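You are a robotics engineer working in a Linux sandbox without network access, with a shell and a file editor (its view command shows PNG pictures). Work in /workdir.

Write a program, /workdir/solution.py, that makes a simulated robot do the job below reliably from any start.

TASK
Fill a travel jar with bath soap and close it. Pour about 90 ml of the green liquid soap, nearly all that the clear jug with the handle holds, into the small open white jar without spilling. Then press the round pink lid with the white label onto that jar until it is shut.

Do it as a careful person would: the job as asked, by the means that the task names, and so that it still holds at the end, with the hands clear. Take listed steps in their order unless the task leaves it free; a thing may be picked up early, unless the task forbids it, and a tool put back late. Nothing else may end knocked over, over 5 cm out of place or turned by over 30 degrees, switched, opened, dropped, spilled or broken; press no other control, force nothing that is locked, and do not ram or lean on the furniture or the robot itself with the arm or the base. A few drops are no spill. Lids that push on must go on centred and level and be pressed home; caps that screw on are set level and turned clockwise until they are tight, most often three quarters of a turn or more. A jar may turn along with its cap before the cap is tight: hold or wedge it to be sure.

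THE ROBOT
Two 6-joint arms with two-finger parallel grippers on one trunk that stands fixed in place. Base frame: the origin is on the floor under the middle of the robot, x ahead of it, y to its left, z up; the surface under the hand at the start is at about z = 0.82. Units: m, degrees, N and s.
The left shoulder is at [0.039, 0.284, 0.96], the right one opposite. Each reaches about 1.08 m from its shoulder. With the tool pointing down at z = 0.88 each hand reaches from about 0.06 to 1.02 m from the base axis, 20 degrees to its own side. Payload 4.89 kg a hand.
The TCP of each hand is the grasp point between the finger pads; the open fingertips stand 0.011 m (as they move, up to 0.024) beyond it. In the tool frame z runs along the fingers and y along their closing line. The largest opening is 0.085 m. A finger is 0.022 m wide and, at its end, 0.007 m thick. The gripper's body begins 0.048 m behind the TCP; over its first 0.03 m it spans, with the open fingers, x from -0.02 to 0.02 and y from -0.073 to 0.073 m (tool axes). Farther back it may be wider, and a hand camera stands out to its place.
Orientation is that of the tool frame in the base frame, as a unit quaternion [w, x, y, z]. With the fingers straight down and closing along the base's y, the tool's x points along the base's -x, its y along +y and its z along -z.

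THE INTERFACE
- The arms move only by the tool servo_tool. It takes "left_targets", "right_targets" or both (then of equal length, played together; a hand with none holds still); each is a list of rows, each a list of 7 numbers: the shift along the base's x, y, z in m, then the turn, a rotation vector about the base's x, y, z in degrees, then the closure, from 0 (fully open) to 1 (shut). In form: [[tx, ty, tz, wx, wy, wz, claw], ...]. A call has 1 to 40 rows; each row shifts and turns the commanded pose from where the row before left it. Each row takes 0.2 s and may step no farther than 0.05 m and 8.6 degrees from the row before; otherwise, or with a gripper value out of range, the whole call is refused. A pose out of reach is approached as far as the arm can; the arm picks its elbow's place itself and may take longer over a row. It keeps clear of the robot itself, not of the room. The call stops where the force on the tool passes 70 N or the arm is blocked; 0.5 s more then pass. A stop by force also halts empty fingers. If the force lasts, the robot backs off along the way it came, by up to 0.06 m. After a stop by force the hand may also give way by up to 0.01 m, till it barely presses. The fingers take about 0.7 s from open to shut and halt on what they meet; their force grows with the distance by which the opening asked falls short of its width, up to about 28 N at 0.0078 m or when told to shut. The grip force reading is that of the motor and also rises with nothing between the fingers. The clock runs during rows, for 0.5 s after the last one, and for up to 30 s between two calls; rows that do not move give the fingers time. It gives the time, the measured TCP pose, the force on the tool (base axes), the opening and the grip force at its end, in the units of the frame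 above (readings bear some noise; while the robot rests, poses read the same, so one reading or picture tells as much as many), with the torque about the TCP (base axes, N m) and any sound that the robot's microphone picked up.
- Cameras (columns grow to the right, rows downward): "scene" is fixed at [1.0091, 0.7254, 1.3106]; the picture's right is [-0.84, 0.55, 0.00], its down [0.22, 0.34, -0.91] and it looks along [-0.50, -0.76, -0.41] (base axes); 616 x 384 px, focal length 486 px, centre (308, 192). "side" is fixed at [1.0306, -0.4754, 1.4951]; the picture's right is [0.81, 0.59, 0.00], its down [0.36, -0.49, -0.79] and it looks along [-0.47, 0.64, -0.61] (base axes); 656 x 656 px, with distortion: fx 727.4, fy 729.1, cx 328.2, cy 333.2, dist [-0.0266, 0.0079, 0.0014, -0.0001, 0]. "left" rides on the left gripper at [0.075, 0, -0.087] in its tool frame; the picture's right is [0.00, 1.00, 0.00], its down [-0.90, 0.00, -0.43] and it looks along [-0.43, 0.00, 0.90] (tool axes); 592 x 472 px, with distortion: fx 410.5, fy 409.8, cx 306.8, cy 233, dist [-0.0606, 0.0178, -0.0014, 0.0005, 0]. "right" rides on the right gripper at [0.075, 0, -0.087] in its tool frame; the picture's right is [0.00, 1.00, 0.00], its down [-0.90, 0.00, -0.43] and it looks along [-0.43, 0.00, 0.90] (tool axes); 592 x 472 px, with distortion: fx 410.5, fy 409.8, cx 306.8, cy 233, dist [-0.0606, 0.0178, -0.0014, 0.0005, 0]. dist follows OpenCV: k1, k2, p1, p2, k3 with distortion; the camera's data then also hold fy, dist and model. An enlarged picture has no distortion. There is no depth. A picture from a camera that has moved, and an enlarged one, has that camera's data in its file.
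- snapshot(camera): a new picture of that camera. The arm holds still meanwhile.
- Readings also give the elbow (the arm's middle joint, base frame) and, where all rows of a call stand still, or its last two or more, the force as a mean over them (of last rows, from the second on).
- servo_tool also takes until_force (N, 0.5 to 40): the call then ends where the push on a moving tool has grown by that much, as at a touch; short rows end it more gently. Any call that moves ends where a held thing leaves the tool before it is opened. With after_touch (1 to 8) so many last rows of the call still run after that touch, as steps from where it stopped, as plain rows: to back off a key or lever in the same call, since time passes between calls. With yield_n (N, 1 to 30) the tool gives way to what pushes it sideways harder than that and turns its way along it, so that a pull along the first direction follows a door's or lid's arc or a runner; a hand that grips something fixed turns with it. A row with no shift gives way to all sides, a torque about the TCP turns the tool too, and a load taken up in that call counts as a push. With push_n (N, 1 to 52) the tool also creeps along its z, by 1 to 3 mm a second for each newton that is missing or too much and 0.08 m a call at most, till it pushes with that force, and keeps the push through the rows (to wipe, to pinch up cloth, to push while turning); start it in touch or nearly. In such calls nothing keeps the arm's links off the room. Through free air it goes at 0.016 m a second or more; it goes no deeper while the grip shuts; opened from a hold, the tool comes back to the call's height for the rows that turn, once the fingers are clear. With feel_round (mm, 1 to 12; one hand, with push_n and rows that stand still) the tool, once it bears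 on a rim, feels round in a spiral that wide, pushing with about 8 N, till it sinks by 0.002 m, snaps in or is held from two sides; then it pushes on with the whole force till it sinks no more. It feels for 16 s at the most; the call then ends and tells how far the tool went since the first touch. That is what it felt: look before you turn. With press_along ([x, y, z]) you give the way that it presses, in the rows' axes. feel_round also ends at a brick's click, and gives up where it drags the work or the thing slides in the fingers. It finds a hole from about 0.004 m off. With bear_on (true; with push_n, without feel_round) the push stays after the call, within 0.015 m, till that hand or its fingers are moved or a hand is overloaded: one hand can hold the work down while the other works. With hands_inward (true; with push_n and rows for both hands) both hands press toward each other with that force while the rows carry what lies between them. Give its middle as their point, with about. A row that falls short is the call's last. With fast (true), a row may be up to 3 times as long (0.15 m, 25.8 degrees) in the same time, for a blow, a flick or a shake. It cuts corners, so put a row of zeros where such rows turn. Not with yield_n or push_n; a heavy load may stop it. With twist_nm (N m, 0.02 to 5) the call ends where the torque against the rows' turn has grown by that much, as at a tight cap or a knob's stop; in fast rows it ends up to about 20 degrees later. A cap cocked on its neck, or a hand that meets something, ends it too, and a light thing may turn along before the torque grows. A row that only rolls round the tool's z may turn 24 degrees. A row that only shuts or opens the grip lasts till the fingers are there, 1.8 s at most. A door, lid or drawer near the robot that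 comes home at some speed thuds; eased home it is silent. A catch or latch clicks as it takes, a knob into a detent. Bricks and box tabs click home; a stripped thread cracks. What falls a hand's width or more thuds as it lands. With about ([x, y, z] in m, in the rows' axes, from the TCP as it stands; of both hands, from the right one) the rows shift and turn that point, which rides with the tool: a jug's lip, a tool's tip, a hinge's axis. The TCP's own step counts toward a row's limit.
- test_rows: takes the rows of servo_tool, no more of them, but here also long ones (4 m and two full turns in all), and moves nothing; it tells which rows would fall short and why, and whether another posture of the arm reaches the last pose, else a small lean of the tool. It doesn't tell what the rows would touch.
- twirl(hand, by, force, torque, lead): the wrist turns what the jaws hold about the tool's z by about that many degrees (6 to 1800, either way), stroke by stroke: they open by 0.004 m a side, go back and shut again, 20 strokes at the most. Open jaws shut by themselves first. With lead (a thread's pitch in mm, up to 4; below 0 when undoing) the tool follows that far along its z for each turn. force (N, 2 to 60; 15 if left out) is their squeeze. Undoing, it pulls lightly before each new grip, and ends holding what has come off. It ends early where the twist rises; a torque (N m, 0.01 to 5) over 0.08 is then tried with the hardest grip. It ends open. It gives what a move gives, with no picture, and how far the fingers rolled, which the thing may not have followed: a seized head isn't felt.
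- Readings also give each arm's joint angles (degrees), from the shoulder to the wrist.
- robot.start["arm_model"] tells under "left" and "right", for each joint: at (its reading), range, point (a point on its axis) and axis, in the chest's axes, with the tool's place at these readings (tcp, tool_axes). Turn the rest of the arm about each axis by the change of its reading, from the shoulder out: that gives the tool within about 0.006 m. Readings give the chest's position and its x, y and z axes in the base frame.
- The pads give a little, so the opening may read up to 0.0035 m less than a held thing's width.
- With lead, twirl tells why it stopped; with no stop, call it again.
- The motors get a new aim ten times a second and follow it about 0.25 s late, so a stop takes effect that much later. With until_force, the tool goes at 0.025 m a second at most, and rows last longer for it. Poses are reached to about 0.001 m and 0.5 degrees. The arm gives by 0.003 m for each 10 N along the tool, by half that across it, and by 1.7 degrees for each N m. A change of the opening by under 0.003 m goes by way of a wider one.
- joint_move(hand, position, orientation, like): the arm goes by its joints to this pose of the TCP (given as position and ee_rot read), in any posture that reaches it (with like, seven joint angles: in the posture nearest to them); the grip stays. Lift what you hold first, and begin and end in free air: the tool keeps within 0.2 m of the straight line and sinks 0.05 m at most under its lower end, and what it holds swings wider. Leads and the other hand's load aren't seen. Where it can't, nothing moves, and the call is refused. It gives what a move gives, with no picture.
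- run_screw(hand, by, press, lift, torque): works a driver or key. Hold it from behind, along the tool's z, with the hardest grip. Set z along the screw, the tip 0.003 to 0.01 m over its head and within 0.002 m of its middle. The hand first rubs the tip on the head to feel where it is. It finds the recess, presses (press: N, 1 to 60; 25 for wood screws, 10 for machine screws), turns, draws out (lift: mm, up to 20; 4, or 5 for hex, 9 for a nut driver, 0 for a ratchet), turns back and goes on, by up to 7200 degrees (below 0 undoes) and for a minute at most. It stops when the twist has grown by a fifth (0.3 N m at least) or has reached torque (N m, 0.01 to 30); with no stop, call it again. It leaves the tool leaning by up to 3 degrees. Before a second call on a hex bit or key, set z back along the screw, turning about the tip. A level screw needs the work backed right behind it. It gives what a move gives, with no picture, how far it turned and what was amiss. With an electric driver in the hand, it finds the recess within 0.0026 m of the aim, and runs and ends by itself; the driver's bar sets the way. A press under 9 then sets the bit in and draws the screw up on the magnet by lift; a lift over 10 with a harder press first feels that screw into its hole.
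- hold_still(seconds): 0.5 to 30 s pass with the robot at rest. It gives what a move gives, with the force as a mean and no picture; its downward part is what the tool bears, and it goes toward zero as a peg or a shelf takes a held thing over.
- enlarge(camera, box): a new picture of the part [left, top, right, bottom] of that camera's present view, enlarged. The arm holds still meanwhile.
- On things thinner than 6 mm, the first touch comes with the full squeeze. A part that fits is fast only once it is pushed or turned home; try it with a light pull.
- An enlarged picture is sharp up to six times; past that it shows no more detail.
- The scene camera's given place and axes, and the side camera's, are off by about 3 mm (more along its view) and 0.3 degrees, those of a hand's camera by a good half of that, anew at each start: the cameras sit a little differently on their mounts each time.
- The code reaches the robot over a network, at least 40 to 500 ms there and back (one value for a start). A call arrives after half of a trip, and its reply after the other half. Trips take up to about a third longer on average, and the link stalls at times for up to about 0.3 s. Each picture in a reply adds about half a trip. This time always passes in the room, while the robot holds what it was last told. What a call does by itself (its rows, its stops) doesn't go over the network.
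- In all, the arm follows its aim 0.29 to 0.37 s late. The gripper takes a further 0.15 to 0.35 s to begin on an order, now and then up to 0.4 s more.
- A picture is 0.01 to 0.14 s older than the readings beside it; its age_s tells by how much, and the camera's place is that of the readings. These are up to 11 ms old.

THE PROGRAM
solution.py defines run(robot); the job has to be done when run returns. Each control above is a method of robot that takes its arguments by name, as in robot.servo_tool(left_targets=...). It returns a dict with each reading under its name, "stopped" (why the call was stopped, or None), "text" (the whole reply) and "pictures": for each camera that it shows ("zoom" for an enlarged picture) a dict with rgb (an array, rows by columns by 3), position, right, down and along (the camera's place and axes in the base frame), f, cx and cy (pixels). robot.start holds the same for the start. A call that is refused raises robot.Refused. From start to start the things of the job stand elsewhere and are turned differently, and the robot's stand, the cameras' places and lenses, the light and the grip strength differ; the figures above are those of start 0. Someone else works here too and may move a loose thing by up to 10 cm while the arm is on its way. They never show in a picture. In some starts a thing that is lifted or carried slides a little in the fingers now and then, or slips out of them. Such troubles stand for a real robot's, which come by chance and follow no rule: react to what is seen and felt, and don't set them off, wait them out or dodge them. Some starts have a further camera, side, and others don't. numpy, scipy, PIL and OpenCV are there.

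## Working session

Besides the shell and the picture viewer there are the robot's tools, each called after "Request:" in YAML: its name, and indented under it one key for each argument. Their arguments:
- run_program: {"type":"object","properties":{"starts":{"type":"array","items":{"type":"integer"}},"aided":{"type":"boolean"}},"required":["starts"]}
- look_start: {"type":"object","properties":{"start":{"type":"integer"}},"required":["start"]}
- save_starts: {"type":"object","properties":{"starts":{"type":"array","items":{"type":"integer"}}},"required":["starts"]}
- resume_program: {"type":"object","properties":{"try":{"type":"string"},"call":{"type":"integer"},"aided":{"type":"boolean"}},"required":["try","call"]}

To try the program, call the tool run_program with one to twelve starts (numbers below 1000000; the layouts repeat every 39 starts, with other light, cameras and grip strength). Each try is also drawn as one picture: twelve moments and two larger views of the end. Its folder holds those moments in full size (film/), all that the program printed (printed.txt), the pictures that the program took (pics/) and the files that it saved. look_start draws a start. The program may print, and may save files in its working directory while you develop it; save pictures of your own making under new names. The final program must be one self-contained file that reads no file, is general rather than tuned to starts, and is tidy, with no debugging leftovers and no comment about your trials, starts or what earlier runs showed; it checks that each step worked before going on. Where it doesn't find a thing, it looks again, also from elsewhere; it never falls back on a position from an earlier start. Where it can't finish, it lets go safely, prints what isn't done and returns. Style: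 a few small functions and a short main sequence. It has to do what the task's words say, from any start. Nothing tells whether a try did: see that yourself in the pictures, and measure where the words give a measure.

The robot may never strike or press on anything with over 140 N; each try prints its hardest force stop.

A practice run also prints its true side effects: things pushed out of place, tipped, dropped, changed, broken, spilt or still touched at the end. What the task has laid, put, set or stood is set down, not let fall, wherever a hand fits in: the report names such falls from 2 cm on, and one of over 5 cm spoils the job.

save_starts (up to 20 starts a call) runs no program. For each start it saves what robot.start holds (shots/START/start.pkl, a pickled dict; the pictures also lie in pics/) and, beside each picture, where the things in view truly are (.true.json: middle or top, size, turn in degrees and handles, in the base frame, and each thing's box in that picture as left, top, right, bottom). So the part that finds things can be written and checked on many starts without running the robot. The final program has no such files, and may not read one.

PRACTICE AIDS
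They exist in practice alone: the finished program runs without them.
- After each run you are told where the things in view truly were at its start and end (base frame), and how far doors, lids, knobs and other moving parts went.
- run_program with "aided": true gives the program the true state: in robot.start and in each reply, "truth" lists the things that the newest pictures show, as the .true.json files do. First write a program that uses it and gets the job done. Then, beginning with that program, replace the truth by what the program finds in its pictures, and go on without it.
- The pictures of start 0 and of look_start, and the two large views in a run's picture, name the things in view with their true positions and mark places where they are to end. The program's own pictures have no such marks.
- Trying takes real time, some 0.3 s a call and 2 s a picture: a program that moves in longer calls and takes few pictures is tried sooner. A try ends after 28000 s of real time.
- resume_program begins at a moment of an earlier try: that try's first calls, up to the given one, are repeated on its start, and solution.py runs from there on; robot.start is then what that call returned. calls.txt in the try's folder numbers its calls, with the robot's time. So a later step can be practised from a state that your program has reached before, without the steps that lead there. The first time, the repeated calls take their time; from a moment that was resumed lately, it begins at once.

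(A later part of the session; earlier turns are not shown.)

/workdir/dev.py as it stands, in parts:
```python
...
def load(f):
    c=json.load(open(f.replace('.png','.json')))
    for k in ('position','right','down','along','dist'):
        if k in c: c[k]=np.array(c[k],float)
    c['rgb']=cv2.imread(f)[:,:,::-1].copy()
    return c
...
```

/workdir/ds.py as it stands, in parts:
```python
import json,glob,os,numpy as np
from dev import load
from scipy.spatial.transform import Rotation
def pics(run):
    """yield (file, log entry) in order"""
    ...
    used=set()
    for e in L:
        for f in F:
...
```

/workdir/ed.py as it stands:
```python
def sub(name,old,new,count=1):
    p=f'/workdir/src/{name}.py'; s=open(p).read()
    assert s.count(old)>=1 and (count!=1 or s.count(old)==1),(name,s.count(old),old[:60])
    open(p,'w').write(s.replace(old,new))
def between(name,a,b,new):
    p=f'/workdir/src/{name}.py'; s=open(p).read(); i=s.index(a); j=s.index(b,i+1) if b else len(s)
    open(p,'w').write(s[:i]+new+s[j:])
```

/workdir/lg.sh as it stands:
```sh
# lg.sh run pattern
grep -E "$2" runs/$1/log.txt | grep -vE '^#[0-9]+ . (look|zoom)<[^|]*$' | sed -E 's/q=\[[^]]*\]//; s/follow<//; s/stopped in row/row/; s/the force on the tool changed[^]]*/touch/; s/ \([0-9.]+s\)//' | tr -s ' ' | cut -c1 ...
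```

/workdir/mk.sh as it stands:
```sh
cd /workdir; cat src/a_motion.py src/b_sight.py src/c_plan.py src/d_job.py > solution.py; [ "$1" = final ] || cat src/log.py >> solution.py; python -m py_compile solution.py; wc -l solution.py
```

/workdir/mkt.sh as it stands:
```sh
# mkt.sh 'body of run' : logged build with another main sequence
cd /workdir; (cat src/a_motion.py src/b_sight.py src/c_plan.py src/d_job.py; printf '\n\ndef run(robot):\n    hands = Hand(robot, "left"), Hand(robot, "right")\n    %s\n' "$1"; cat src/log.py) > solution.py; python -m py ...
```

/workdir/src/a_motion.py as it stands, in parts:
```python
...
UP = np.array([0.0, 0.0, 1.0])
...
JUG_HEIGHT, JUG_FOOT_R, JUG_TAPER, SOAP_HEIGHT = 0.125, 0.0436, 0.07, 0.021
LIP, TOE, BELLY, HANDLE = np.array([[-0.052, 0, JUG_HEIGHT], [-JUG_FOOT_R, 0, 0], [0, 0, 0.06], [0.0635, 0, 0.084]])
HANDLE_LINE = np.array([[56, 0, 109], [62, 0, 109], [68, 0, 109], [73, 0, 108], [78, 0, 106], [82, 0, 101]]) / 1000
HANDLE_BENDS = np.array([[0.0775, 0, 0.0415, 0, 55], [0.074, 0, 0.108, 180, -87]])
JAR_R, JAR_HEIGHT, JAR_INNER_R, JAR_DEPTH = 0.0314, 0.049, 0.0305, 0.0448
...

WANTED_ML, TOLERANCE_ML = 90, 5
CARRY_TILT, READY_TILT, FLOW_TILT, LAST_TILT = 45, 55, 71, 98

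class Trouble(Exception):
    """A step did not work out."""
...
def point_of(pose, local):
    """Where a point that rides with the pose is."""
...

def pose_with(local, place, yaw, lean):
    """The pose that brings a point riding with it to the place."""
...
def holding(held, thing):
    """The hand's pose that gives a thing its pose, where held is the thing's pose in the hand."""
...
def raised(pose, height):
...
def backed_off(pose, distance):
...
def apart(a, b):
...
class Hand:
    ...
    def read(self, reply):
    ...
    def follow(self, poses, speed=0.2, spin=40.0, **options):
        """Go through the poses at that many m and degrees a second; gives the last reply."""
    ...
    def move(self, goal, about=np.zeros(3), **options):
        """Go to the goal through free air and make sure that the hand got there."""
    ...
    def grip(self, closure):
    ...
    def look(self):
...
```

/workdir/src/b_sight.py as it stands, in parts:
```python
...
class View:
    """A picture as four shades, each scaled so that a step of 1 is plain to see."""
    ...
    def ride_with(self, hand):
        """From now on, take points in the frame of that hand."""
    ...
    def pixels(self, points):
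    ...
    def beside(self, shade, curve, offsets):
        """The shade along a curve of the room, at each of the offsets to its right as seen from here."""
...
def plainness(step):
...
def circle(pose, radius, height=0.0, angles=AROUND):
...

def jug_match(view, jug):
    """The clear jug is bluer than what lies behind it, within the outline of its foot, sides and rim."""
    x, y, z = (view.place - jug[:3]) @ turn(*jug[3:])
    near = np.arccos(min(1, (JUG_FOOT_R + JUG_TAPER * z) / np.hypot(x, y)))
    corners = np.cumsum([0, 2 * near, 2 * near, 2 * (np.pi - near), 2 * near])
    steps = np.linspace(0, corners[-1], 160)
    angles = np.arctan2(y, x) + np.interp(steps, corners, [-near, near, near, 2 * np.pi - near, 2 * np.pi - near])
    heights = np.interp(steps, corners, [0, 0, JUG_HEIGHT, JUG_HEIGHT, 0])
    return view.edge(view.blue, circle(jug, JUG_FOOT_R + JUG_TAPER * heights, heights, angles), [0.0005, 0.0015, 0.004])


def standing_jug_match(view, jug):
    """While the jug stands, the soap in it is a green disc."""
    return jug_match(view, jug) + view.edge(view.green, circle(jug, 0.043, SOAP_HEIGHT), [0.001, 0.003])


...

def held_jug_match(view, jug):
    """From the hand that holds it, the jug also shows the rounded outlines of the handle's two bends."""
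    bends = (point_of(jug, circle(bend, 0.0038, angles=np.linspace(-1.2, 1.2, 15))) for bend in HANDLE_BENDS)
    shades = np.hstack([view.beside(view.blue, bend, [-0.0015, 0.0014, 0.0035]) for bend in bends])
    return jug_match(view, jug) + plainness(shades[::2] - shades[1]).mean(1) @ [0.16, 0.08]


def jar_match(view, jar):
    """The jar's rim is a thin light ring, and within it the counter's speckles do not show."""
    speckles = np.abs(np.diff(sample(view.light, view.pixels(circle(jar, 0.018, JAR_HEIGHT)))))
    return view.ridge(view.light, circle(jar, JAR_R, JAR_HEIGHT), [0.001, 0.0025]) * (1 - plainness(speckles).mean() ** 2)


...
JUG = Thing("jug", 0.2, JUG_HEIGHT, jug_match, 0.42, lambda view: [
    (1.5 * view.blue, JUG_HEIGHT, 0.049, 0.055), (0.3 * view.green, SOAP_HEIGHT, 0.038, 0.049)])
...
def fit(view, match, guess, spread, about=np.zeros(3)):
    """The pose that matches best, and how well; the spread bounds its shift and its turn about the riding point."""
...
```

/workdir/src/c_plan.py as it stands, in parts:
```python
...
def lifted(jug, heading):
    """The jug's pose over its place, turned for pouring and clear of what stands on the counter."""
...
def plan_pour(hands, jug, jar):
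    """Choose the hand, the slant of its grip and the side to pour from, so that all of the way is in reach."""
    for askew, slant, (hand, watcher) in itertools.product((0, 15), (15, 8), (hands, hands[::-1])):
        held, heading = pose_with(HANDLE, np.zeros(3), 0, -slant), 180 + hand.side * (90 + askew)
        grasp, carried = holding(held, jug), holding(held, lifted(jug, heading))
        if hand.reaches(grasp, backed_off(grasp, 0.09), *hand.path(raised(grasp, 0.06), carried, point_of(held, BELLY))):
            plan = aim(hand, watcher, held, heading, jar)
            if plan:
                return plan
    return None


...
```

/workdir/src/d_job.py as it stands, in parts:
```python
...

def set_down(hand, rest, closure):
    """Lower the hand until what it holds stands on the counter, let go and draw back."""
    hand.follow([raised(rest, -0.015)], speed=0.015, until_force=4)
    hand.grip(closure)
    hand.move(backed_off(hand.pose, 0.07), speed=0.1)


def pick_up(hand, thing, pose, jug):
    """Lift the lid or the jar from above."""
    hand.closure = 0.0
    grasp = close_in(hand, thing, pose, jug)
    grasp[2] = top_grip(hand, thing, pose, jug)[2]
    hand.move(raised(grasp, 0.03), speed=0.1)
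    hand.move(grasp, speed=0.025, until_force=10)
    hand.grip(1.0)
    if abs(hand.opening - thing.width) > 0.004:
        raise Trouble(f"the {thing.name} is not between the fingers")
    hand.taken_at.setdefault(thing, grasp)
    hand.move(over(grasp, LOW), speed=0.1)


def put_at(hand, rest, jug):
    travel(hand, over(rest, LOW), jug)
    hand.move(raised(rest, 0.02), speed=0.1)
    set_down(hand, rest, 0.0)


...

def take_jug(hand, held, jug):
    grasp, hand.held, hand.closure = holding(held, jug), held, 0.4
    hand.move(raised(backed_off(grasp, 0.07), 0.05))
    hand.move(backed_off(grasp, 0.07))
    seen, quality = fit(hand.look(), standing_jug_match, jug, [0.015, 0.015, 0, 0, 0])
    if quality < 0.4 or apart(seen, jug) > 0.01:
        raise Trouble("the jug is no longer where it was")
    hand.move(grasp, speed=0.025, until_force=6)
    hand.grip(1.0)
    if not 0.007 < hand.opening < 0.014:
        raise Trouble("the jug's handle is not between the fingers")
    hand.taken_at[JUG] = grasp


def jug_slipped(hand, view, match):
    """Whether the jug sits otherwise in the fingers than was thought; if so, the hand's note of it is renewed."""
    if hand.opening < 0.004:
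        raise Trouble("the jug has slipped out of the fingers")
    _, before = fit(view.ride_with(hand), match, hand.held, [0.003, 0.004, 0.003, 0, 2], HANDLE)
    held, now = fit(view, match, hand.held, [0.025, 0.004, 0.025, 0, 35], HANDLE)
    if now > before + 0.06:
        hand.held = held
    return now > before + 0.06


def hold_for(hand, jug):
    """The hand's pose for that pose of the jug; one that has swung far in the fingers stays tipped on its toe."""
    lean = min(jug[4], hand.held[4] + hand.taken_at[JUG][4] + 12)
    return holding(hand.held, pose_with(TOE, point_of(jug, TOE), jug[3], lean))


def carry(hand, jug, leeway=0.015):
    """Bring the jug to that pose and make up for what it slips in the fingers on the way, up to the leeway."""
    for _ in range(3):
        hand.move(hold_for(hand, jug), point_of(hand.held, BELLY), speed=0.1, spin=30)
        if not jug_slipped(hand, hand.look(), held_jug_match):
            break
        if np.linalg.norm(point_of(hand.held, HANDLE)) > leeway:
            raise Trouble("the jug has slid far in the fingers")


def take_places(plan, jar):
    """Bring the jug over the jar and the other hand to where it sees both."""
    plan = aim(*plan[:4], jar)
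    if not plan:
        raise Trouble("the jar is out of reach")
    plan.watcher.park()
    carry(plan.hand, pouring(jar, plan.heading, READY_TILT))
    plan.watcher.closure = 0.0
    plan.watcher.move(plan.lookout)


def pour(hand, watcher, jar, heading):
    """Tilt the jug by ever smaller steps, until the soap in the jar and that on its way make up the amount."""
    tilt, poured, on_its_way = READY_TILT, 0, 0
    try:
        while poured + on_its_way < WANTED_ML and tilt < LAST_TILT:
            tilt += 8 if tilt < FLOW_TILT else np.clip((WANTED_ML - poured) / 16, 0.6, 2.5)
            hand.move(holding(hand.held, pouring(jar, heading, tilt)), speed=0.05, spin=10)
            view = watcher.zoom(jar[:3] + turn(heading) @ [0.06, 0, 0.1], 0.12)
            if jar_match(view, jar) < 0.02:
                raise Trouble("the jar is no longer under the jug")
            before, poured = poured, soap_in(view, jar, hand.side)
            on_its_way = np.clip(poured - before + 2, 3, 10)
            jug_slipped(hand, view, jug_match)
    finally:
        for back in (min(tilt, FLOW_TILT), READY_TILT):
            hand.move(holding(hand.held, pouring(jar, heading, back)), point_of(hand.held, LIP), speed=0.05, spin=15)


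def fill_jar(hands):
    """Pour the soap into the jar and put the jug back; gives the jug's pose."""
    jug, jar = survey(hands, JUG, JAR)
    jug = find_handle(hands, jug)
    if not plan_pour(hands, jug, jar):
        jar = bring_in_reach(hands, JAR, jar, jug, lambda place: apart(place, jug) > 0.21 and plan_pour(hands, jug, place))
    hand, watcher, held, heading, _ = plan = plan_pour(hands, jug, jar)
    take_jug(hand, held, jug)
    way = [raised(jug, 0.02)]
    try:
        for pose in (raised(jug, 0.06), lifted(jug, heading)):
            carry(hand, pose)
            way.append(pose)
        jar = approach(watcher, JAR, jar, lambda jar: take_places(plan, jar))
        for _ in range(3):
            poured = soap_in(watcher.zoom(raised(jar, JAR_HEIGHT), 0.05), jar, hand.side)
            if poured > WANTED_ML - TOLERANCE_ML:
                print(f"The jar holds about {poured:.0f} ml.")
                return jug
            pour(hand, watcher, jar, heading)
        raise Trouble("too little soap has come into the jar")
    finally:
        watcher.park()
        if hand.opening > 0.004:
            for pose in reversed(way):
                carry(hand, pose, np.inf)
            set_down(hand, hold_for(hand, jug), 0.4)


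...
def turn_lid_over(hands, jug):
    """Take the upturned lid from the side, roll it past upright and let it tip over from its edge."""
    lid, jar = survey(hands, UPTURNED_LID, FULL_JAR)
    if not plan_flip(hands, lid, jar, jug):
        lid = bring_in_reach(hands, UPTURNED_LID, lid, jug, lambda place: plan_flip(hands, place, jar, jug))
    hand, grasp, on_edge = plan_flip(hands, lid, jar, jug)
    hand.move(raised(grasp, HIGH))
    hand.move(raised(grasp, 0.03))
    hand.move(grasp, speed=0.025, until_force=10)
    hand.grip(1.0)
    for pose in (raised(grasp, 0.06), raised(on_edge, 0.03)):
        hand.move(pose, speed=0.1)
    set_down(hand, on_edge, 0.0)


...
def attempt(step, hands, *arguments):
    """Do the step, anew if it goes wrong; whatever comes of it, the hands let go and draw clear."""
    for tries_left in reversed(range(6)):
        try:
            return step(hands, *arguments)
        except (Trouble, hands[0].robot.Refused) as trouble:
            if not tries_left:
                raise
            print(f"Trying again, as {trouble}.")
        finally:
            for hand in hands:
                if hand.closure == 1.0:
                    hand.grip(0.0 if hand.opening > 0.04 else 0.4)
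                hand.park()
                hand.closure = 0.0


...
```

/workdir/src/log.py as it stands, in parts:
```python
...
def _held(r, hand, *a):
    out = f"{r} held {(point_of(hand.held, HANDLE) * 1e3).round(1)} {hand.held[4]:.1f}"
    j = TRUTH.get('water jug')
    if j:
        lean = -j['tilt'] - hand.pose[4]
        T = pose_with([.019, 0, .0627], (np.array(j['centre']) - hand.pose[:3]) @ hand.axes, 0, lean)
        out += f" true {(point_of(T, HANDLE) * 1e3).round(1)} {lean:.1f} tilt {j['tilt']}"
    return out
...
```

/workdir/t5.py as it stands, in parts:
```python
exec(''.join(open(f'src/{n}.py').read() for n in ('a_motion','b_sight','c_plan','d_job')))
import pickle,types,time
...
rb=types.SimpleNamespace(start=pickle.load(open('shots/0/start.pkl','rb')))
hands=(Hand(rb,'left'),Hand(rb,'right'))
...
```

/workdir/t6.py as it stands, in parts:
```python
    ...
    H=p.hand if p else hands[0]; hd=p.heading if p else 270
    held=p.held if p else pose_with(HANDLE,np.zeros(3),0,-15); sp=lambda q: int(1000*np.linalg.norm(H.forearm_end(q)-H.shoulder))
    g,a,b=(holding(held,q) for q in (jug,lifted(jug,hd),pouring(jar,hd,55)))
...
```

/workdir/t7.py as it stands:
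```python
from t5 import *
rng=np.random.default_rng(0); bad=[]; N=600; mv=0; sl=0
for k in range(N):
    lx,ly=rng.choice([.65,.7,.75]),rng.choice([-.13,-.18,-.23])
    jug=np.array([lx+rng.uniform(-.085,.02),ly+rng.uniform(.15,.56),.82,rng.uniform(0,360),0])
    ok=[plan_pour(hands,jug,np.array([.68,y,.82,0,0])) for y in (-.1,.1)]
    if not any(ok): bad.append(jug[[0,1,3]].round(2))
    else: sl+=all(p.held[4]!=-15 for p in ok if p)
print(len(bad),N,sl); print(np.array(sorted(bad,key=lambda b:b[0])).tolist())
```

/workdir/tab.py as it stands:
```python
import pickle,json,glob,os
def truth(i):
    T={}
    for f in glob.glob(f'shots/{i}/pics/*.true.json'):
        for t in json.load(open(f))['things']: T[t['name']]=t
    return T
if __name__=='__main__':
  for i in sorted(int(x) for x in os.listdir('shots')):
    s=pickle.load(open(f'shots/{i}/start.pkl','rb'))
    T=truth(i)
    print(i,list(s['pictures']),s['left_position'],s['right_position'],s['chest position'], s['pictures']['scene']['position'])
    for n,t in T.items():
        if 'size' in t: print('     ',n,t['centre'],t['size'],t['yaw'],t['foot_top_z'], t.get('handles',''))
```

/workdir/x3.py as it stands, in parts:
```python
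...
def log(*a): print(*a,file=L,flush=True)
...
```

```bash
cd /workdir && python - <<'E'
from ed import *
sub('a_motion','[0, 0, 0.06], [0.0635, 0, 0.084]])','[0, 0, 0.06], [0.0687, 0, 0.1035]])')
sub('a_motion','''WANTED_ML, TOLERANCE_ML = 90, 5
CARRY_TILT, READY_TILT, FLOW_TILT, LAST_TILT = 45, 55, 71, 98''','''# Openings: with nothing in the hand, and the most at which the fingertips still bar the handle's loop.
EMPTY, LINKED = 0.003, 0.008

WANTED_ML, TOLERANCE_ML = 90, 5
CARRY_TILT, READY_TILT, FLOW_TILT, LAST_TILT = 40, 55, 71, 98''')
sub('c_plan','(15, 8)','(15, 8, 0)')
sub('c_plan','pose_with(HANDLE, np.zeros(3), 0, -slant)','pose_with(HANDLE, 0.02 * UP, 0, -slant)')
between('d_job','def set_down','def pick_up','''def let_go(hand):
    hand.grip(0.0 if hand.opening > 0.06 else 0.4)
    hand.follow([backed_off(hand.pose, 0.07)], speed=0.1)


def set_down(hand, rest):
    """Lower the hand until what it holds stands on the counter, let go and draw back."""
    hand.follow([raised(rest, -0.015)], speed=0.015, until_force=4)
    let_go(hand)


''')
sub('d_job','set_down(hand, rest, 0.0)','set_down(hand, rest)')
sub('d_job','set_down(hand, on_edge, 0.0)','set_down(hand, on_edge)')
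sub('d_job','hand.grip(0.0 if hand.opening > 0.04 else 0.4)','let_go(hand)')
between('d_job','def take_jug','def take_places','''def take_jug(hand, held, jug):
    """Shut the fingertips within the handle's loop, so that its top is pinched behind them and cannot slide out."""
    hand.held, hand.closure = held, 0.4
    hand.move(backed_off(holding(held, jug), 0.09))
    seen, quality = fit(hand.look(), standing_jug_match, jug, [0.015, 0.015, 0, 0, 0])
    if quality < 0.4 or apart(seen, jug) > 0.01:
        raise Trouble("the jug is no longer where it was")
    for inward in (0, 0.003, 0.006):
        if inward:
            hand.grip(0.4)
        hand.move(holding(held + [inward, 0, 0, 0, 0], jug), speed=0.025, until_force=6)
        hand.grip(1.0)
        if EMPTY < hand.opening < LINKED:
            return
    raise Trouble("the fingertips do not meet in the jug's handle")


def jug_slipped(hand, view, match):
    """Whether the jug sits otherwise in the fingers than was thought; if so, the hand's note of it is renewed."""
    if hand.opening < EMPTY:
        raise Trouble("the jug has slipped out of the fingers")
    play = [0.008, 0.004, 0.008, 0, 14] if hand.opening < LINKED else [0.025, 0.004, 0.03, 0, 35]
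    _, before = fit(view.ride_with(hand), match, hand.held, [0.003, 0.004, 0.003, 0, 1.5], HANDLE)
    held, now = fit(view, match, hand.held, play, HANDLE)
    if now > before + 0.06:
        hand.held = held
    return now > before + 0.06


def hold_for(hand, jug):
    """The hand's pose for that pose of the jug; one that has swung far in the fingers stays tipped on its toe."""
    tipped = (pose_with(TOE, point_of(jug, TOE), jug[3], min(jug[4], hand.held[4] + lean)) for lean in (30, 15, 0))
    return max((holding(hand.held, pose) for pose in tipped), key=hand.reaches)


def carry(hand, jug, widest=LINKED):
    """Bring the jug to that pose and make up for what it slips on the way, unless it prises the fingers too wide."""
    for _ in range(3):
        hand.move(hold_for(hand, jug), point_of(hand.held, BELLY), speed=0.1, spin=30)
        slipped = jug_slipped(hand, hand.look(), held_jug_match)
        if hand.opening > widest:
            raise Trouble("the jug has slid far in the fingers")
        if not slipped:
            break


''')
sub('d_job','def pour(hand, watcher, jar, heading):','def pour(hand, watcher, jar, heading, poured):')
sub('d_job','tilt, poured, on_its_way = READY_TILT, 0, 0','tilt, on_its_way = READY_TILT, 0')
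sub('d_job','if jar_match(view, jar) < 0.02:','if tilt <= FLOW_TILT and not poured and jar_match(view, jar) < 0.02:')
sub('d_job','pour(hand, watcher, jar, heading)\n','pour(hand, watcher, jar, heading, poured)\n')
sub('d_job','''    way = [raised(jug, 0.02)]
    try:
        for pose in (raised(jug, 0.06), lifted(jug, heading)):
            carry(hand, pose)
            way.append(pose)
''','''    home = hand.taken_at.setdefault(JUG, jug)
    way_back = [raised(home, 0.02)]
    try:
        carry(hand, raised(jug, 0.06))
        way_back.insert(0, raised(home, 0.06))
        carry(hand, lifted(jug, heading))
        way_back.insert(0, lifted(home, heading))
''')
sub('d_job','''                return jug
            pour''','''                return home
            pour''')
sub('d_job','''        if hand.opening > 0.004:
            for pose in reversed(way):
                carry(hand, pose, np.inf)
            set_down(hand, hold_for(hand, jug), 0.4)''','''        if hand.opening > EMPTY:
            for pose in way_back:
                carry(hand, pose, np.inf)
            set_down(hand, hold_for(hand, home))''')
sub('log','point_of(hand.held, HANDLE) * 1e3','(point_of(hand.held, HANDLE) - 0.02 * UP) * 1e3')
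sub('log','point_of(T, HANDLE) * 1e3','(point_of(T, HANDLE) - 0.02 * UP) * 1e3')
E
sed -i 's/pose_with(HANDLE,np.zeros(3),0,-15)/pose_with(HANDLE,.02*UP,0,-15)/' t6.py; python t7.py
cat > t8.py <<'E'
from t5 import *
import glob,re,json
from multiprocessing import Pool
jobs=[]
for d in sorted(glob.glob('runs/014_*')):
    F=sorted(glob.glob(d+'/pics/*_left.png')); 
    T=[re.match(r'\w+ \S+ tcp in jug \[(\S+), (\S+), (\S+)\] slant (\S+) .* w (\S+) ',l).groups() for l in open(d+'/log.txt') if l.startswith('tilt70')]
    jobs+=[(f,list(map(float,t))) for f,t in zip(F[1:],T)]
V0=View(rb.start['pictures']['left']).ride_with(hands[0])
def one(j):
    f,(x,y,z,s,w)=j; v=View(load(f)); v.place,v.axes=V0.place,V0.axes; v.ride_with=lambda h:v
    h=types.SimpleNamespace(opening=w,held=pose_with(HANDLE,.02*UP,0,-15))
    r=jug_slipped(h,v,held_jug_match); T=pose_with(np.array([x,y,z])/1e3,np.zeros(3),0,-s)
    return f[9:],w,s,bool(r),round(-h.held[4]-s,1),((point_of(h.held,LIP)-point_of(T,LIP))*1e3).round(0).tolist()
with Pool(8) as p:
    for r in p.map(one,jobs): print(*r)
E
python t8.py
```

```text
5 600 28
[[0.74, 0.0, 333.58], [0.75, -0.02, 328.87], [0.75, -0.02, 14.69], [0.76, 0.06, 1.76], [0.76, 0.0, 354.16]]
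start0/pics/014_left.png 0.0063 18.2 False -3.2 [1.0, 0.0, 9.0]
start0/pics/036_left.png 0.0057 14.9 False 0.1 [0.0, 0.0, -1.0]
start0/pics/058_left.png 0.0056 11.8 True -2.6 [0.0, 2.0, 5.0]
start0/pics/079_left.png 0.0068 17.2 False -2.2 [-1.0, -0.0, 9.0]
start0/pics/099_left.png 0.0054 12.3 True -3.2 [1.0, 2.0, 7.0]
start0/pics/117_left.png 0.0096 28.0 True 8.1 [-4.0, -3.0, 14.0]
start0/pics/136_left.png 0.0066 18.3 False -3.3 [0.0, -1.0, 9.0]
start0/pics/154_left.png 0.0056 8.4 True -4.3 [4.0, 1.0, 10.0]
start23/pics/014_left.png 0.0055 12.0 True -4.2 [1.0, 1.0, 3.0]
start23/pics/038_left.png 0.0056 14.9 False 0.1 [-1.0, 0.0, -1.0]
start23/pics/061_left.png 0.0055 12.2 True -2.8 [-3.0, 1.0, -2.0]
start23/pics/083_left.png 0.0065 17.4 False -2.4 [0.0, 1.0, 7.0]
start23/pics/105_left.png 0.0093 33.9 True 0.6 [-5.0, 0.0, -1.0]
start23/pics/124_left.png 0.0093 11.5 True -2.4 [-9.0, -1.0, -15.0]
start23/pics/143_left.png 0.0058 15.3 False -0.3 [2.0, 0.0, -2.0]
start23/pics/162_left.png 0.0055 8.3 True -4.4 [6.0, -0.0, 12.0]
start44/pics/014_left.png 0.0057 12.1 True -3.7 [-1.0, -1.0, 3.0]
start44/pics/036_left.png 0.0055 15.1 False -0.1 [1.0, 0.0, 0.0]
start44/pics/058_left.png 0.0058 12.1 True -3.5 [-1.0, -1.0, 3.0]
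start44/pics/078_left.png 0.0057 12.2 True -3.8 [-1.0, -1.0, 3.0]
start44/pics/098_left.png 0.0107 30.9 True -0.2 [-6.0, -1.0, 1.0]
start44/pics/116_left.png 0.0072 17.3 False -2.3 [-1.0, 0.0, 9.0]
start44/pics/135_left.png 0.0056 15.1 False -0.1 [-1.0, -0.0, 1.0]
start44/pics/153_left.png 0.0096 39.8 True 0.3 [-7.0, -1.0, -4.0]
start47/pics/013_left.png 0.0055 12.2 True -4.5 [3.0, -0.0, 6.0]
start47/pics/033_left.png 0.0054 15.1 False -0.1 [1.0, -0.0, -0.0]
start47/pics/053_left.png 0.0055 12.2 True -3.8 [2.0, -1.0, 6.0]
start47/pics/073_left.png 0.0056 11.9 True -2.9 [0.0, -1.0, 5.0]
start47/pics/093_left.png 0.0095 42.0 True -0.6 [-4.0, -1.0, -3.0]
start47/pics/111_left.png 0.0054 16.0 False -1.0 [-1.0, 0.0, 2.0]
start47/pics/129_left.png 0.0056 15.1 False -0.1 [0.0, 0.0, -1.0]
start47/pics/147_left.png 0.0057 7.9 True -2.8 [2.0, -0.0, 5.0]
start5/pics/014_left.png 0.0057 12.2 True -4.0 [3.0, -0.0, 7.0]
start5/pics/035_left.png 0.0056 15.2 False -0.2 [1.0, 0.0, 1.0]
start5/pics/056_left.png 0.0063 17.2 False -2.2 [0.0, 2.0, 7.0]
start5/pics/076_left.png 0.0054 14.0 False 1.0 [1.0, 0.0, -4.0]
start5/pics/097_left.png 0.0057 12.1 True -3.3 [2.0, 1.0, 5.0]
start5/pics/115_left.png 0.0067 15.0 False 0.0 [-0.0, -0.0, 2.0]
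start5/pics/134_left.png 0.0057 14.9 False 0.1 [-0.0, -0.0, -2.0]
start5/pics/152_left.png 0.0057 9.1 True -3.2 [3.0, 1.0, 7.0]
start8/pics/013_left.png 0.0055 14.2 False 0.8 [0.0, 0.0, -2.0]
start8/pics/033_left.png 0.0094 12.9 True -2.6 [-4.0, -0.0, -7.0]
start8/pics/053_left.png 0.0056 12.3 True -3.6 [-2.0, 0.0, -3.0]
start8/pics/073_left.png 0.0056 14.4 False 0.6 [0.0, 0.0, -1.0]
start8/pics/093_left.png 0.0054 12.0 True -3.2 [-2.0, 0.0, -3.0]
start8/pics/111_left.png 0.0061 18.0 False -3.0 [1.0, -0.0, 7.0]
start8/pics/129_left.png 0.0094 28.4 True -0.7 [-4.0, 0.0, -9.0]
start8/pics/147_left.png 0.0055 8.9 True -3.6 [0.0, -0.0, 2.0]
```

```bash
cd /workdir && cat > t9.py <<'E'
exec(open('t8.py').read().split('def one')[0])
ims=[]
for k in (1,0,12,34):
    f,(x,y,z,s,w)=jobs[k]; P=load(f); v=View(P); v.place,v.axes=V0.place,V0.axes
    T=pose_with(np.array([x,y,z])/1e3,np.zeros(3),0,-s); im=cv2.resize(np.ascontiguousarray(P['rgb'][...,::-1]),None,fx=2,fy=2)
    def dots(p,c):
        for u,w_ in v.pixels(p).T: cv2.circle(im,(int(2*u),int(2*w_)),1,c,-1)
    dots(circle(T,JUG_FOOT_R),(0,0,255))
    for b in HANDLE_BENDS: dots(point_of(T,circle(b,.0038,angles=np.linspace(-1.2,1.2,15))),(0,255,0))
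    ims.append(im[280:,380:860])
cv2.imwrite('/tmp/m.png',np.hstack(ims))
E
python t9.py
```

```text
(no output)
```

View /tmp/m.png

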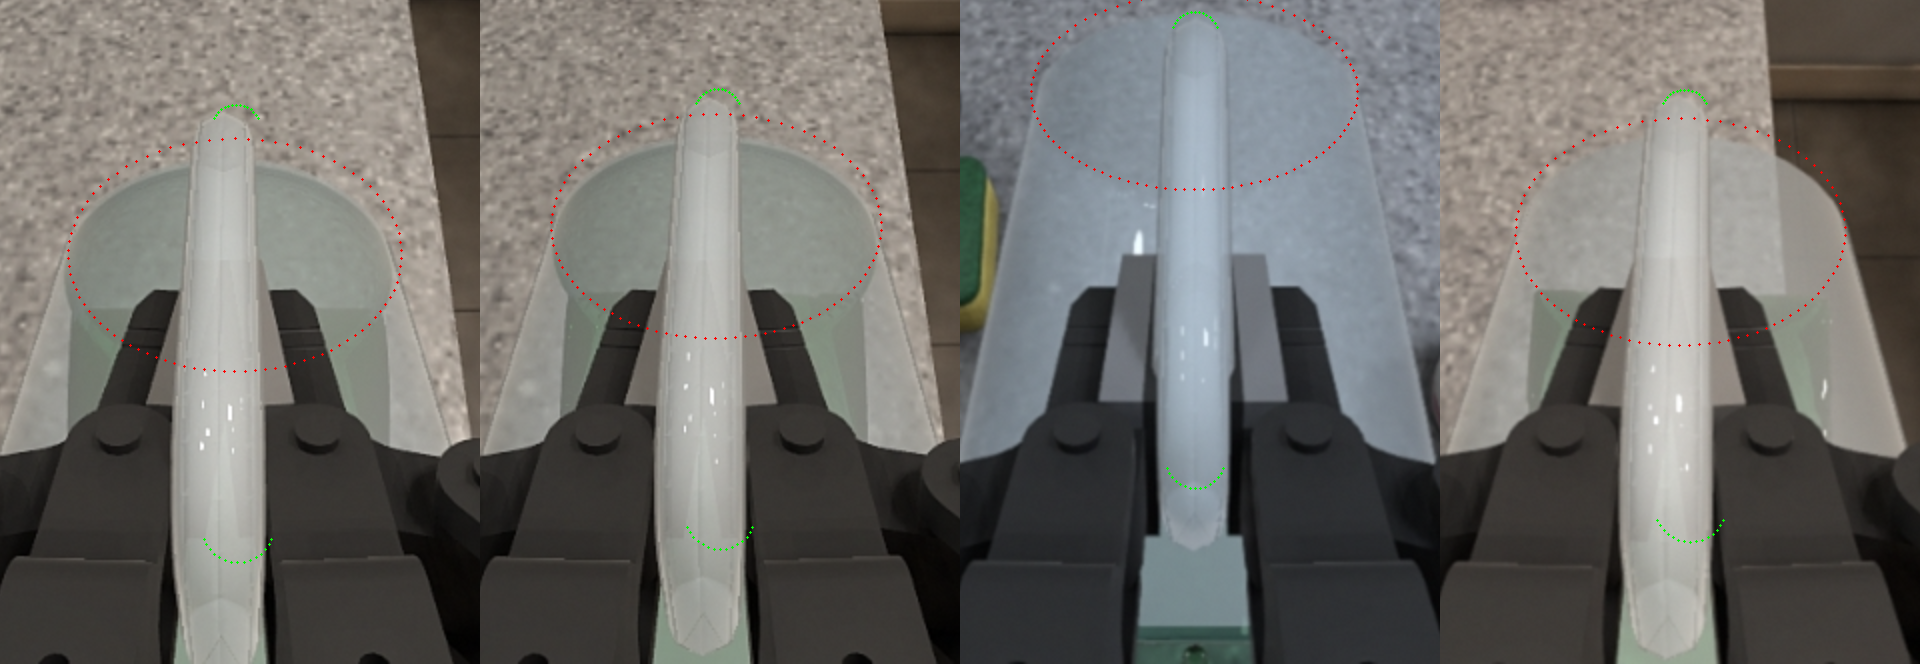

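```bash
cd /workdir && nproc && cat > t10.py <<'E'
exec(open('t8.py').read().split('def one')[0])
import inspect
src=open('src/b_sight.py').read(); jm=src[src.index('def jug_match'):src.index('def standing_jug_match')]
def variant(foot,bends,wts):
    g=dict(globals()); exec(jm.replace('[0, 0, JUG_HEIGHT, JUG_HEIGHT, 0]',f'[{foot},{foot},JUG_HEIGHT,JUG_HEIGHT,{foot}]'),g); J=g['jug_match']
    def m(view,jug):
        if not bends: return J(view,jug)
        bs=(point_of(jug, circle(np.array(b), 0.0038, angles=np.linspace(-1.2, 1.2, 15))) for b in bends)
        sh=np.hstack([view.beside(view.blue, b, [-0.0015, 0.0014, 0.0035]) for b in bs])
        return J(view,jug)+plainness(sh[::2]-sh[1]).mean(1)@np.multiply([0.16,0.08],wts)
    return m
LO=[0.0775,0,0.0415,0,55]
VS={'none0':(0,[],0),'none4':(.004,[],0),'lo4':(.004,[LO],.5),'lo7':(.007,[LO],.5),'root4':(.004,[LO,[.054,0,.110,180,-87]],1),'root7':(.007,[LO,[.054,0,.110,180,-87]],1),'root0':(0,[LO,[.054,0,.110,180,-87]],1)}
def one(a):
    name,(f,(x,y,z,s,w))=a; v=View(load(f)); v.place,v.axes=V0.place,V0.axes
    held=pose_with(HANDLE,.02*UP,0,-15)
    h,q=fit(v,variant(*VS[name]),held,[0.008, 0.004, 0.008, 0, 14] if w<.008 else [0.025, 0.004, 0.03, 0, 35],HANDLE); T=pose_with(np.array([x,y,z])/1e3,np.zeros(3),0,-s)
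    return [-h[4]-s,*((point_of(h,LIP)-point_of(T,LIP))*1e3),w>.008]
np.set_printoptions(precision=1,suppress=True)
with Pool() as p:
    for n in VS:
        R=np.array(p.map(one,[(n,j) for j in jobs[::2]+jobs[5:6]+jobs[23:24]]))
        print(n,*[f'{R[k,:4].mean(0)} {R[k,:4].std(0)} |' for k in (R[:,4]==0,R[:,4]==1)],flush=True)
E
timeout 560 python t10.py
```

```text
2
none0 [-2.  -2.3  0.4  0.9] [2.1 4.4 1.3 7. ] | [ 1.3 -5.2 -0.8 -3.8] [7.9 2.6 1.3 3.8] |
none4 [-1.5 -2.4  0.5 -3.1] [2.2 4.1 1.3 5.7] | [ 2.3 -4.2 -0.9 -9. ] [7.2 4.  1.1 9.5] |
lo4 [-1.4 -2.4  0.3 -2.7] [0.5 1.5 1.3 2.9] | [  4.6  -5.8  -0.9 -14.2] [5.1 2.3 1.1 5.5] |
lo7 [ 0.1 -3.9  0.2 -7.2] [0.5 1.4 1.3 2.3] | [  1.8  -3.3   0.3 -13.1] [2.8 2.  0.9 7.5] |
root4 [-1.4 -1.7  0.3 -1.2] [0.5 1.7 1.2 3.2] | [ 3.3 -4.4 -0.8 -8.2] [5.9 2.5 1.4 5.4] |
root7 [ 0.2 -3.6  0.2 -6.2] [0.6 1.6 1.2 2.7] | [  2.5  -3.3  -0.1 -12.5] [3.  2.5 1.  7.2] |
root0 [-3.2 -0.2  0.3  2.9] [0.4 1.7 1.1 2.8] | [ 1.7 -6.3 -0.1 -4.8] [3.  2.4 1.3 3.1] |
```

```bash
cd /workdir && python - <<'E'
from ed import *
sub('a_motion','HANDLE_BENDS = np.array([[0.0775, 0, 0.0415, 0, 55], [0.074, 0, 0.108, 180, -87]])','HANDLE_ENDS = np.array([[0.0775, 0, 0.0415, 0, 55], [0.054, 0, 0.11, 180, -87]])')
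sub('b_sight','def jug_match(view, jug):','def jug_match(view, jug, foot=0.0):')
sub('b_sight','[0, 0, JUG_HEIGHT, JUG_HEIGHT, 0]','[foot, foot, JUG_HEIGHT, JUG_HEIGHT, foot]')
between('b_sight','def held_jug_match','def jar_match','''def held_jug_match(view, jug):
    """From the hand that holds it, the jug shows the two ends of its handle, but not the bottom of its rounded foot."""
    ends = (point_of(jug, circle(end, 0.0038, angles=np.linspace(-1.2, 1.2, 15))) for end in HANDLE_ENDS)
    shades = np.hstack([view.beside(view.blue, end, [-0.0015, 0.0014, 0.0035]) for end in ends])
    return jug_match(view, jug, foot=0.004) + plainness(shades[::2] - shades[1]).mean(1) @ [0.16, 0.08]


''')
E
sh mk.sh
```

```text
837 solution.py
```

Request:
run_program:
  starts: [5,0,23,47,7,2]
  aided: true

```text
start 5: the program ran to its end; ended at 256 s after 149 calls; force stops 0; side effects: none; picture: runs/015_start5/film.png
truly, at the start (base frame, m): water jug middle [0.623, 0.114, 0.883], turned -165.0 degrees; face cream jar middle [0.788, 0.013, 0.845], turned 2.0 degrees; lid middle [0.7, -0.18, 0.825], turned 0.0 degrees
truly, at the end (base frame, m): water jug middle [0.622, 0.113, 0.883], turned -165.0 degrees; face cream jar middle [0.789, 0.014, 0.845], turned 0.0 degrees; hand towel middle [0.33, -0.666, 1.06], its own corners [[0.519, -0.655, 0.871], [0.143, -0.661, 0.874], [0.145, -0.685, 0.902], [0.504, -0.682, 0.905]], 5% lying open
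truly, parts that move: hair dryer switch slides from 0 (shut) to 12 (open) mm: -0 at the start, -0 to -0 on the way, -0 at the end; curling iron clamp turns from 0 (shut) to 18 (open) degrees: -0 at the start, -0 to -0 on the way, -0 at the end; jewelry cleaner start key slides from 0 (shut) to 2 (open) mm: -0 at the start, -0 to -0 on the way, -0 at the end; makeup drawer slides from 0 (shut) to 370 (open) mm: 0 at the start, 0 to 0 on the way, 0 at the end; jewelry cleaner lid turns from 0 (shut) to 105 (open) degrees: -0 at the start, -0 to -0 on the way, -0 at the end; curling iron switch slides from 0 (shut) to 12 (open) mm: 0 at the start, 0 to 0 on the way, 0 at the end; hair drawer slides from 0 (shut) to 370 (open) mm: 0 at the start, 0 to 0 on the way, 0 at the end; hand soap pump slides from 0 (shut) to 12 (open) mm: -0 at the start, -0 to -0 on the way, -0 at the end
Trying again, as the jug has slid far in the fingers.
Trying again, as the jug has slid far in the fingers.
The jar holds about 95 ml.
The jar is filled and shut.

start 0: the program ran to its end; ended at 265 s after 139 calls; force stops 0; side effects: none; picture: runs/015_start0/film.png
truly, at the start (base frame, m): water jug middle [0.726, 0.288, 0.883], turned -114.0 degrees; face cream jar middle [0.748, -0.034, 0.845], turned -166.0 degrees; lid middle [0.75, -0.18, 0.825], turned 0.0 degrees; jewelry cleaner start key middle [0.99, -0.208, 0.87], slid to -0.0 (shut 0.0, open 0.002); gold ring middle [0.94, -0.13, 0.823], turned 0.0 degrees
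truly, at the end (base frame, m): water jug middle [0.727, 0.286, 0.883], turned -113.0 degrees; face cream jar middle [0.747, -0.034, 0.845], turned -166.0 degrees; hand towel middle [0.38, -0.666, 1.06], its own corners [[0.569, -0.655, 0.871], [0.193, -0.661, 0.874], [0.195, -0.685, 0.902], [0.554, -0.682, 0.905]], 5% lying open
truly, parts that move: jewelry cleaner start key slides from 0 (shut) to 2 (open) mm: -0 at the start, -0 to -0 on the way, -0 at the end; hair dryer switch slides from 0 (shut) to 12 (open) mm: -0 at the start, -0 to -0 on the way, -0 at the end; makeup drawer slides from 0 (shut) to 370 (open) mm: 0 at the start, 0 to 0 on the way, 0 at the end; curling iron clamp turns from 0 (shut) to 18 (open) degrees: -0 at the start, -0 to -0 on the way, -0 at the end; washcloth drawer slides from 0 (shut) to 370 (open) mm: -0 at the start, -0 to -0 on the way, -0 at the end; jewelry cleaner lid turns from 0 (shut) to 105 (open) degrees: -0 at the start, -0 to -0 on the way, -0 at the end; hair drawer slides from 0 (shut) to 370 (open) mm: 0 at the start, 0 to 0 on the way, 0 at the end; curling iron switch slides from 0 (shut) to 12 (open) mm: 0 at the start, 0 to 0 on the way, 0 at the end
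Trying again, as the jug has slid far in the fingers.
Trying again, as the jug has slid far in the fingers.
The jar holds about 94 ml.
The jar is filled and shut.

start 23: the program ran to its end; ended at 177 s after 97 calls; force stops 0; side effects: none; picture: runs/015_start23/film.png
truly, at the start (base frame, m): water jug middle [0.72, 0.24, 0.883], turned 0.0 degrees; face cream jar middle [0.6, 0.168, 0.845], turned 154.0 degrees; lid middle [0.65, -0.13, 0.825], turned 0.0 degrees
truly, at the end (base frame, m): water jug middle [0.72, 0.239, 0.883], turned 0.0 degrees; face cream jar middle [0.599, 0.169, 0.845], turned 153.0 degrees; hand towel middle [0.28, -0.616, 1.06], its own corners [[0.469, -0.605, 0.871], [0.093, -0.611, 0.874], [0.095, -0.635, 0.902], [0.454, -0.632, 0.905]], 5% lying open; lid middle [0.599, 0.169, 0.868], turned -120.0 degrees
truly, parts that move: jewelry cleaner start key slides from 0 (shut) to 2 (open) mm: -0 at the start, -0 to -0 on the way, -0 at the end; hair dryer switch slides from 0 (shut) to 12 (open) mm: -0 at the start, -0 to -0 on the way, -0 at the end; curling iron clamp turns from 0 (shut) to 18 (open) degrees: -0 at the start, -0 to -0 on the way, -0 at the end; curling iron switch slides from 0 (shut) to 12 (open) mm: 0 at the start, 0 to 0 on the way, 0 at the end; makeup drawer slides from 0 (shut) to 370 (open) mm: 0 at the start, 0 to 0 on the way, 0 at the end; jewelry cleaner lid turns from 0 (shut) to 105 (open) degrees: -0 at the start, -0 to -0 on the way, -0 at the end; hair drawer slides from 0 (shut) to 370 (open) mm: 0 at the start, 0 to 0 on the way, 0 at the end
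The jar holds about 90 ml.
The jar is filled and shut.

start 47: the program ran to its end; ended at 225 s after 127 calls; force stops 0; side effects: none; picture: runs/015_start47/film.png
truly, at the start (base frame, m): water jug middle [0.714, 0.28, 0.883], turned 77.0 degrees; face cream jar middle [0.873, -0.228, 0.845], turned 73.0 degrees; hand towel middle [0.38, -0.616, 1.06], its own corners [[0.569, -0.605, 0.871], [0.193, -0.611, 0.874], [0.195, -0.635, 0.902], [0.554, -0.632, 0.905]], 5% lying open; lid middle [0.75, -0.13, 0.825], turned 0.0 degrees
truly, at the end (base frame, m): water jug middle [0.715, 0.28, 0.883], turned 77.0 degrees; face cream jar middle [0.872, -0.228, 0.845], turned 74.0 degrees; hand towel middle [0.38, -0.616, 1.06], its own corners [[0.569, -0.605, 0.871], [0.193, -0.611, 0.874], [0.195, -0.635, 0.902], [0.554, -0.632, 0.905]], 5% lying open
truly, parts that move: hair dryer switch slides from 0 (shut) to 12 (open) mm: -0 at the start, -0 to -0 on the way, -0 at the end; jewelry cleaner start key slides from 0 (shut) to 2 (open) mm: -0 at the start, -0 to -0 on the way, -0 at the end; jewelry cleaner lid turns from 0 (shut) to 105 (open) degrees: -0 at the start, -0 to -0 on the way, -0 at the end; hair drawer slides from 0 (shut) to 370 (open) mm: 0 at the start, 0 to 0 on the way, 0 at the end; nail lamp tray slides from 0 (shut) to 105 (open) mm: 0 at the start, 0 to 0 on the way, 0 at the end; curling iron clamp turns from 0 (shut) to 18 (open) degrees: -0 at the start, -0 to -0 on the way, -0 at the end; curling iron switch slides from 0 (shut) to 12 (open) mm: 0 at the start, 0 to 0 on the way, 0 at the end; makeup drawer slides from 0 (shut) to 370 (open) mm: 0 at the start, 0 to 0 on the way, 0 at the end
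The jar holds about 96 ml.
The jar is filled and shut.

start 7: the program ran to its end; ended at 214 s after 130 calls; force stops 0; side effects: none; picture: runs/015_start7/film.png
truly, at the start (base frame, m): water jug middle [0.713, 0.378, 0.883], turned 67.0 degrees; face cream jar middle [0.77, 0.177, 0.845], turned -61.0 degrees; lid middle [0.75, -0.18, 0.825], turned 0.0 degrees
truly, at the end (base frame, m): water jug middle [0.714, 0.375, 0.883], turned 67.0 degrees; face cream jar middle [0.769, 0.177, 0.845], turned -61.0 degrees; hand towel middle [0.38, -0.666, 1.06], its own corners [[0.569, -0.655, 0.871], [0.193, -0.661, 0.874], [0.195, -0.685, 0.902], [0.554, -0.682, 0.905]], 5% lying open
truly, parts that move: hair dryer switch slides from 0 (shut) to 12 (open) mm: -0 at the start, -0 to -0 on the way, -0 at the end; makeup drawer slides from 0 (shut) to 370 (open) mm: 0 at the start, 0 to 0 on the way, 0 at the end; curling iron clamp turns from 0 (shut) to 18 (open) degrees: -0 at the start, -0 to -0 on the way, -0 at the end; jewelry cleaner start key slides from 0 (shut) to 2 (open) mm: -0 at the start, -0 to -0 on the way, -0 at the end; curling iron switch slides from 0 (shut) to 12 (open) mm: 0 at the start, 0 to 0 on the way, 0 at the end; jewelry cleaner lid turns from 0 (shut) to 105 (open) degrees: -0 at the start, -0 to -0 on the way, -0 at the end; hair drawer slides from 0 (shut) to 370 (open) mm: 0 at the start, 0 to 0 on the way, 0 at the end
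The jar holds about 94 ml.
Trying again, as the right hand was held up: stopped in row 3 (right hand): the held thing left the tool; the commanded pose is now the measured one.
Trying again, as the right hand was held up: stopped in row 7 (right hand): the held thing left the tool; the commanded pose is now the measured one.
The jar is filled and shut.

start 2: the program ran to its end; ended at 505 s after 262 calls; force stops 0; side effects: none; picture: runs/015_start2/film.png
truly, at the start (base frame, m): water jug middle [0.69, -0.001, 0.883], turned 75.0 degrees; face cream jar middle [0.888, -0.263, 0.845], turned -89.0 degrees; hand towel middle [0.38, -0.666, 1.06], its own corners [[0.569, -0.655, 0.871], [0.193, -0.661, 0.874], [0.195, -0.685, 0.902], [0.554, -0.682, 0.905]], 5% lying open; lid middle [0.75, -0.18, 0.825], turned 0.0 degrees
truly, at the end (base frame, m): water jug middle [0.69, -0.004, 0.883], turned 75.0 degrees; face cream jar middle [0.888, -0.263, 0.845], turned -89.0 degrees; hand towel middle [0.38, -0.666, 1.06], its own corners [[0.569, -0.655, 0.871], [0.193, -0.661, 0.874], [0.195, -0.685, 0.902], [0.554, -0.682, 0.905]], 5% lying open
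truly, parts that move: jewelry cleaner start key slides from 0 (shut) to 2 (open) mm: -0 at the start, -0 to -0 on the way, -0 at the end; curling iron clamp turns from 0 (shut) to 18 (open) degrees: -0 at the start, -0 to -0 on the way, -0 at the end; hair dryer switch slides from 0 (shut) to 12 (open) mm: -0 at the start, -0 to -0 on the way, -0 at the end; hair drawer slides from 0 (shut) to 370 (open) mm: 0 at the start, 0 to 0 on the way, 0 at the end; jewelry cleaner lid turns from 0 (shut) to 105 (open) degrees: -0 at the start, -0 to -0 on the way, -0 at the end; curling iron switch slides from 0 (shut) to 12 (open) mm: 0 at the start, 0 to 0 on the way, 0 at the end; nail lamp tray slides from 0 (shut) to 105 (open) mm: 0 at the start, 0 to 0 on the way, 0 at the end; hand soap pump slides from 0 (shut) to 12 (open) mm: -0 at the start, -0 to -0 on the way, -0 at the end
The jar holds about 93 ml.
Trying again, as the lid is not home on the jar.
Trying again, as the lid is nowhere to be seen.
Trying again, as the lid is nowhere to be seen.
Trying again, as the lid is nowhere to be seen.
Trying again, as the lid is nowhere to be seen.
The jar is filled but not shut: the lid is nowhere to be seen.
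```

```bash
cd /workdir && sh lg.sh 015_start2 'seat_lid|press_lid|fit (lid_match|shut_jar|full_jar)|pick_up' 250 | head -30; for s in 5 0 7 2; do echo == $s; grep -E 'jug_slipped|soap_in' runs/015_start$s/log.txt | sed -E 's/ \([0-9.]+s\)//; s/jug_slipped//' | tr -s ' ' | awk '/soap_in/{printf "%s ",$2; next} /True/{print; next} {last=$0} END{print "\nlast",last}'; done
```

```text
 fit lid_match [ 0.7502 -0.1823 0.82 0. 0. ] q=0.76
 fit full_jar_match [ 0.8889 -0.2651 0.82 0. 0. ] q=1.17
 fit lid_match [ 0.7503 -0.182 0.8174 -179.9998 0. ] q=0.75
#73 r move<pick_up t=134.6 p=[0.7493, -0.1819, 0.8663] w=0.0852 F=[0.4, -0.4, -0.3] 
#74 r move<pick_up t=136.9 p=[0.7512, -0.1811, 0.8356] w=0.0852 F=[-0.1, -0.4, 0.5] 
#75 r grip<pick_up<shut_jar t=139.4 p=[0.7511, -0.1811, 0.836] w=0.0722 F=[0.0, -0.1, 0.8] | lid ([0.75, -0.181, 0.825], 0.0, 0)
#76 r move<pick_up t=141.1 p=[0.7825, -0.1833, 0.9051] w=0.0722 F=[0.0, -1.5, -1.3] | lid ([0.781, -0.183, 0.894], 0.0, 1)
 fit full_jar_match [ 0.8867 -0.2639 0.8205 120.2539 0. ] q=0.65
 fit lid_match [ 0.0002 0.0013 -0.0181 0. 0.7827] q=0.80
#79 r move<seat_lid t=146.9 p=[0.8895, -0.2642, 0.9039] w=0.0722 F=[-0.2, -0.1, 0.3] | lid ([0.889, -0.263, 0.893], -60.0, 0)
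#80 r move<seat_lid t=148.2 p=[0.8871, -0.2624, 0.8938] w=0.0722 F=[0.4, 0.5, 0.4] | lid ([0.887, -0.261, 0.883], -60.0, 0)
#81 r seat_lid<shut_jar t=153.4 p=[0.8877, -0.2619, 0.8827] w=0.0722 F=[-0.3, -0.9, 3.7] ['row 22 (right hand): touch] | lid ([0.887, -0.26, 0.872], -60.0, 7)
#83 r move<press_lid t=156.8 p=[0.8864, -0.2645, 0.9164] w=0.0853 F=[-0.6, -0.1, 0.0] 
#84 r grip<press_lid<shut_jar t=159.1 p=[0.8864, -0.2646, 0.9163] w=0.0001 F=[0.2, 0.2, 0.2] 
#85 r press_lid<shut_jar t=163.8 p=[0.8863, -0.2642, 0.9014] w=0.0001 F=[-0.8, 0.5, 3.1] ['row 20 (right hand): touch] | lid ([0.888, -0.261, 0.872], -60.0, 5)
#86 r move<press_lid t=166.4 p=[0.8868, -0.2623, 0.9662] w=0.0849 F=[-0.4, -0.5, 0.0] 
 fit shut_jar_match [ 0.889 -0.2661 0.8218 120.2539 4.5829] q=0.72
 fit lid_match [ 0.9206 -0.2687 0.82 0. 0. ] q=0.45
 fit lid_match [ 0.9197 -0.2681 0.82 0. 0. ] q=0.46
 fit lid_match [ 0.9195 -0.2682 0.82 0. 0. ] q=0.46
 fit lid_match [ 0.9198 -0.2682 0.82 0. 0. ] q=0.46
 fit lid_match [ 0.9202 -0.2679 0.82 0. 0. ] q=0.46
== 5
 True held [ -3.4 1.7 -11.9] -22.4 true [-2. 0.7 -4.8] -21.8 tilt 47
 True held [-2.2 2.5 -9.5] -22.8 true [-3.1 1.4 -5.4] -23.3 tilt 48
0.0 0.0 0.0 0.0 0.0 0.0 33.6 52.3 72.5 86.5 94.7 
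last  False held [0. 0. 0.] -15.0 true [-0.6 -0.1 0.3] -15.1 tilt 0
== 0
 True held [-4.5 -1.9 -9.1] -24.8 true [-3.9 -3.1 -5.3] -24.9 tilt 10
 True held [ -4.7 2.6 -11.1] -25.9 true [-4.3 0.3 -6. ] -26.1 tilt 11
0.0 0.0 0.0 0.0 0.0 0.0 39.5 61.1 77.2 88.3 94.1 
last  False held [0. 0. 0.] -15.0 true [-1.1 0.2 -1.6] -15.9 tilt 1
== 7
0.0 0.0 0.0 0.0 0.0 0.0 33.9 56.7 73.6 86.2 94.4 
last  False held [0. 0. 0.] -15.0 true [ 1.1 -0. -0.6] -15.1 tilt 0
== 2
0.0 0.0 0.0 0.0 0.0 0.0 0.0 59.9 77.2 86.5 92.9 
last  False held [0. 0. 0.] -15.0 true [-1.1 0.2 0.1] -15.3 tilt 0
```

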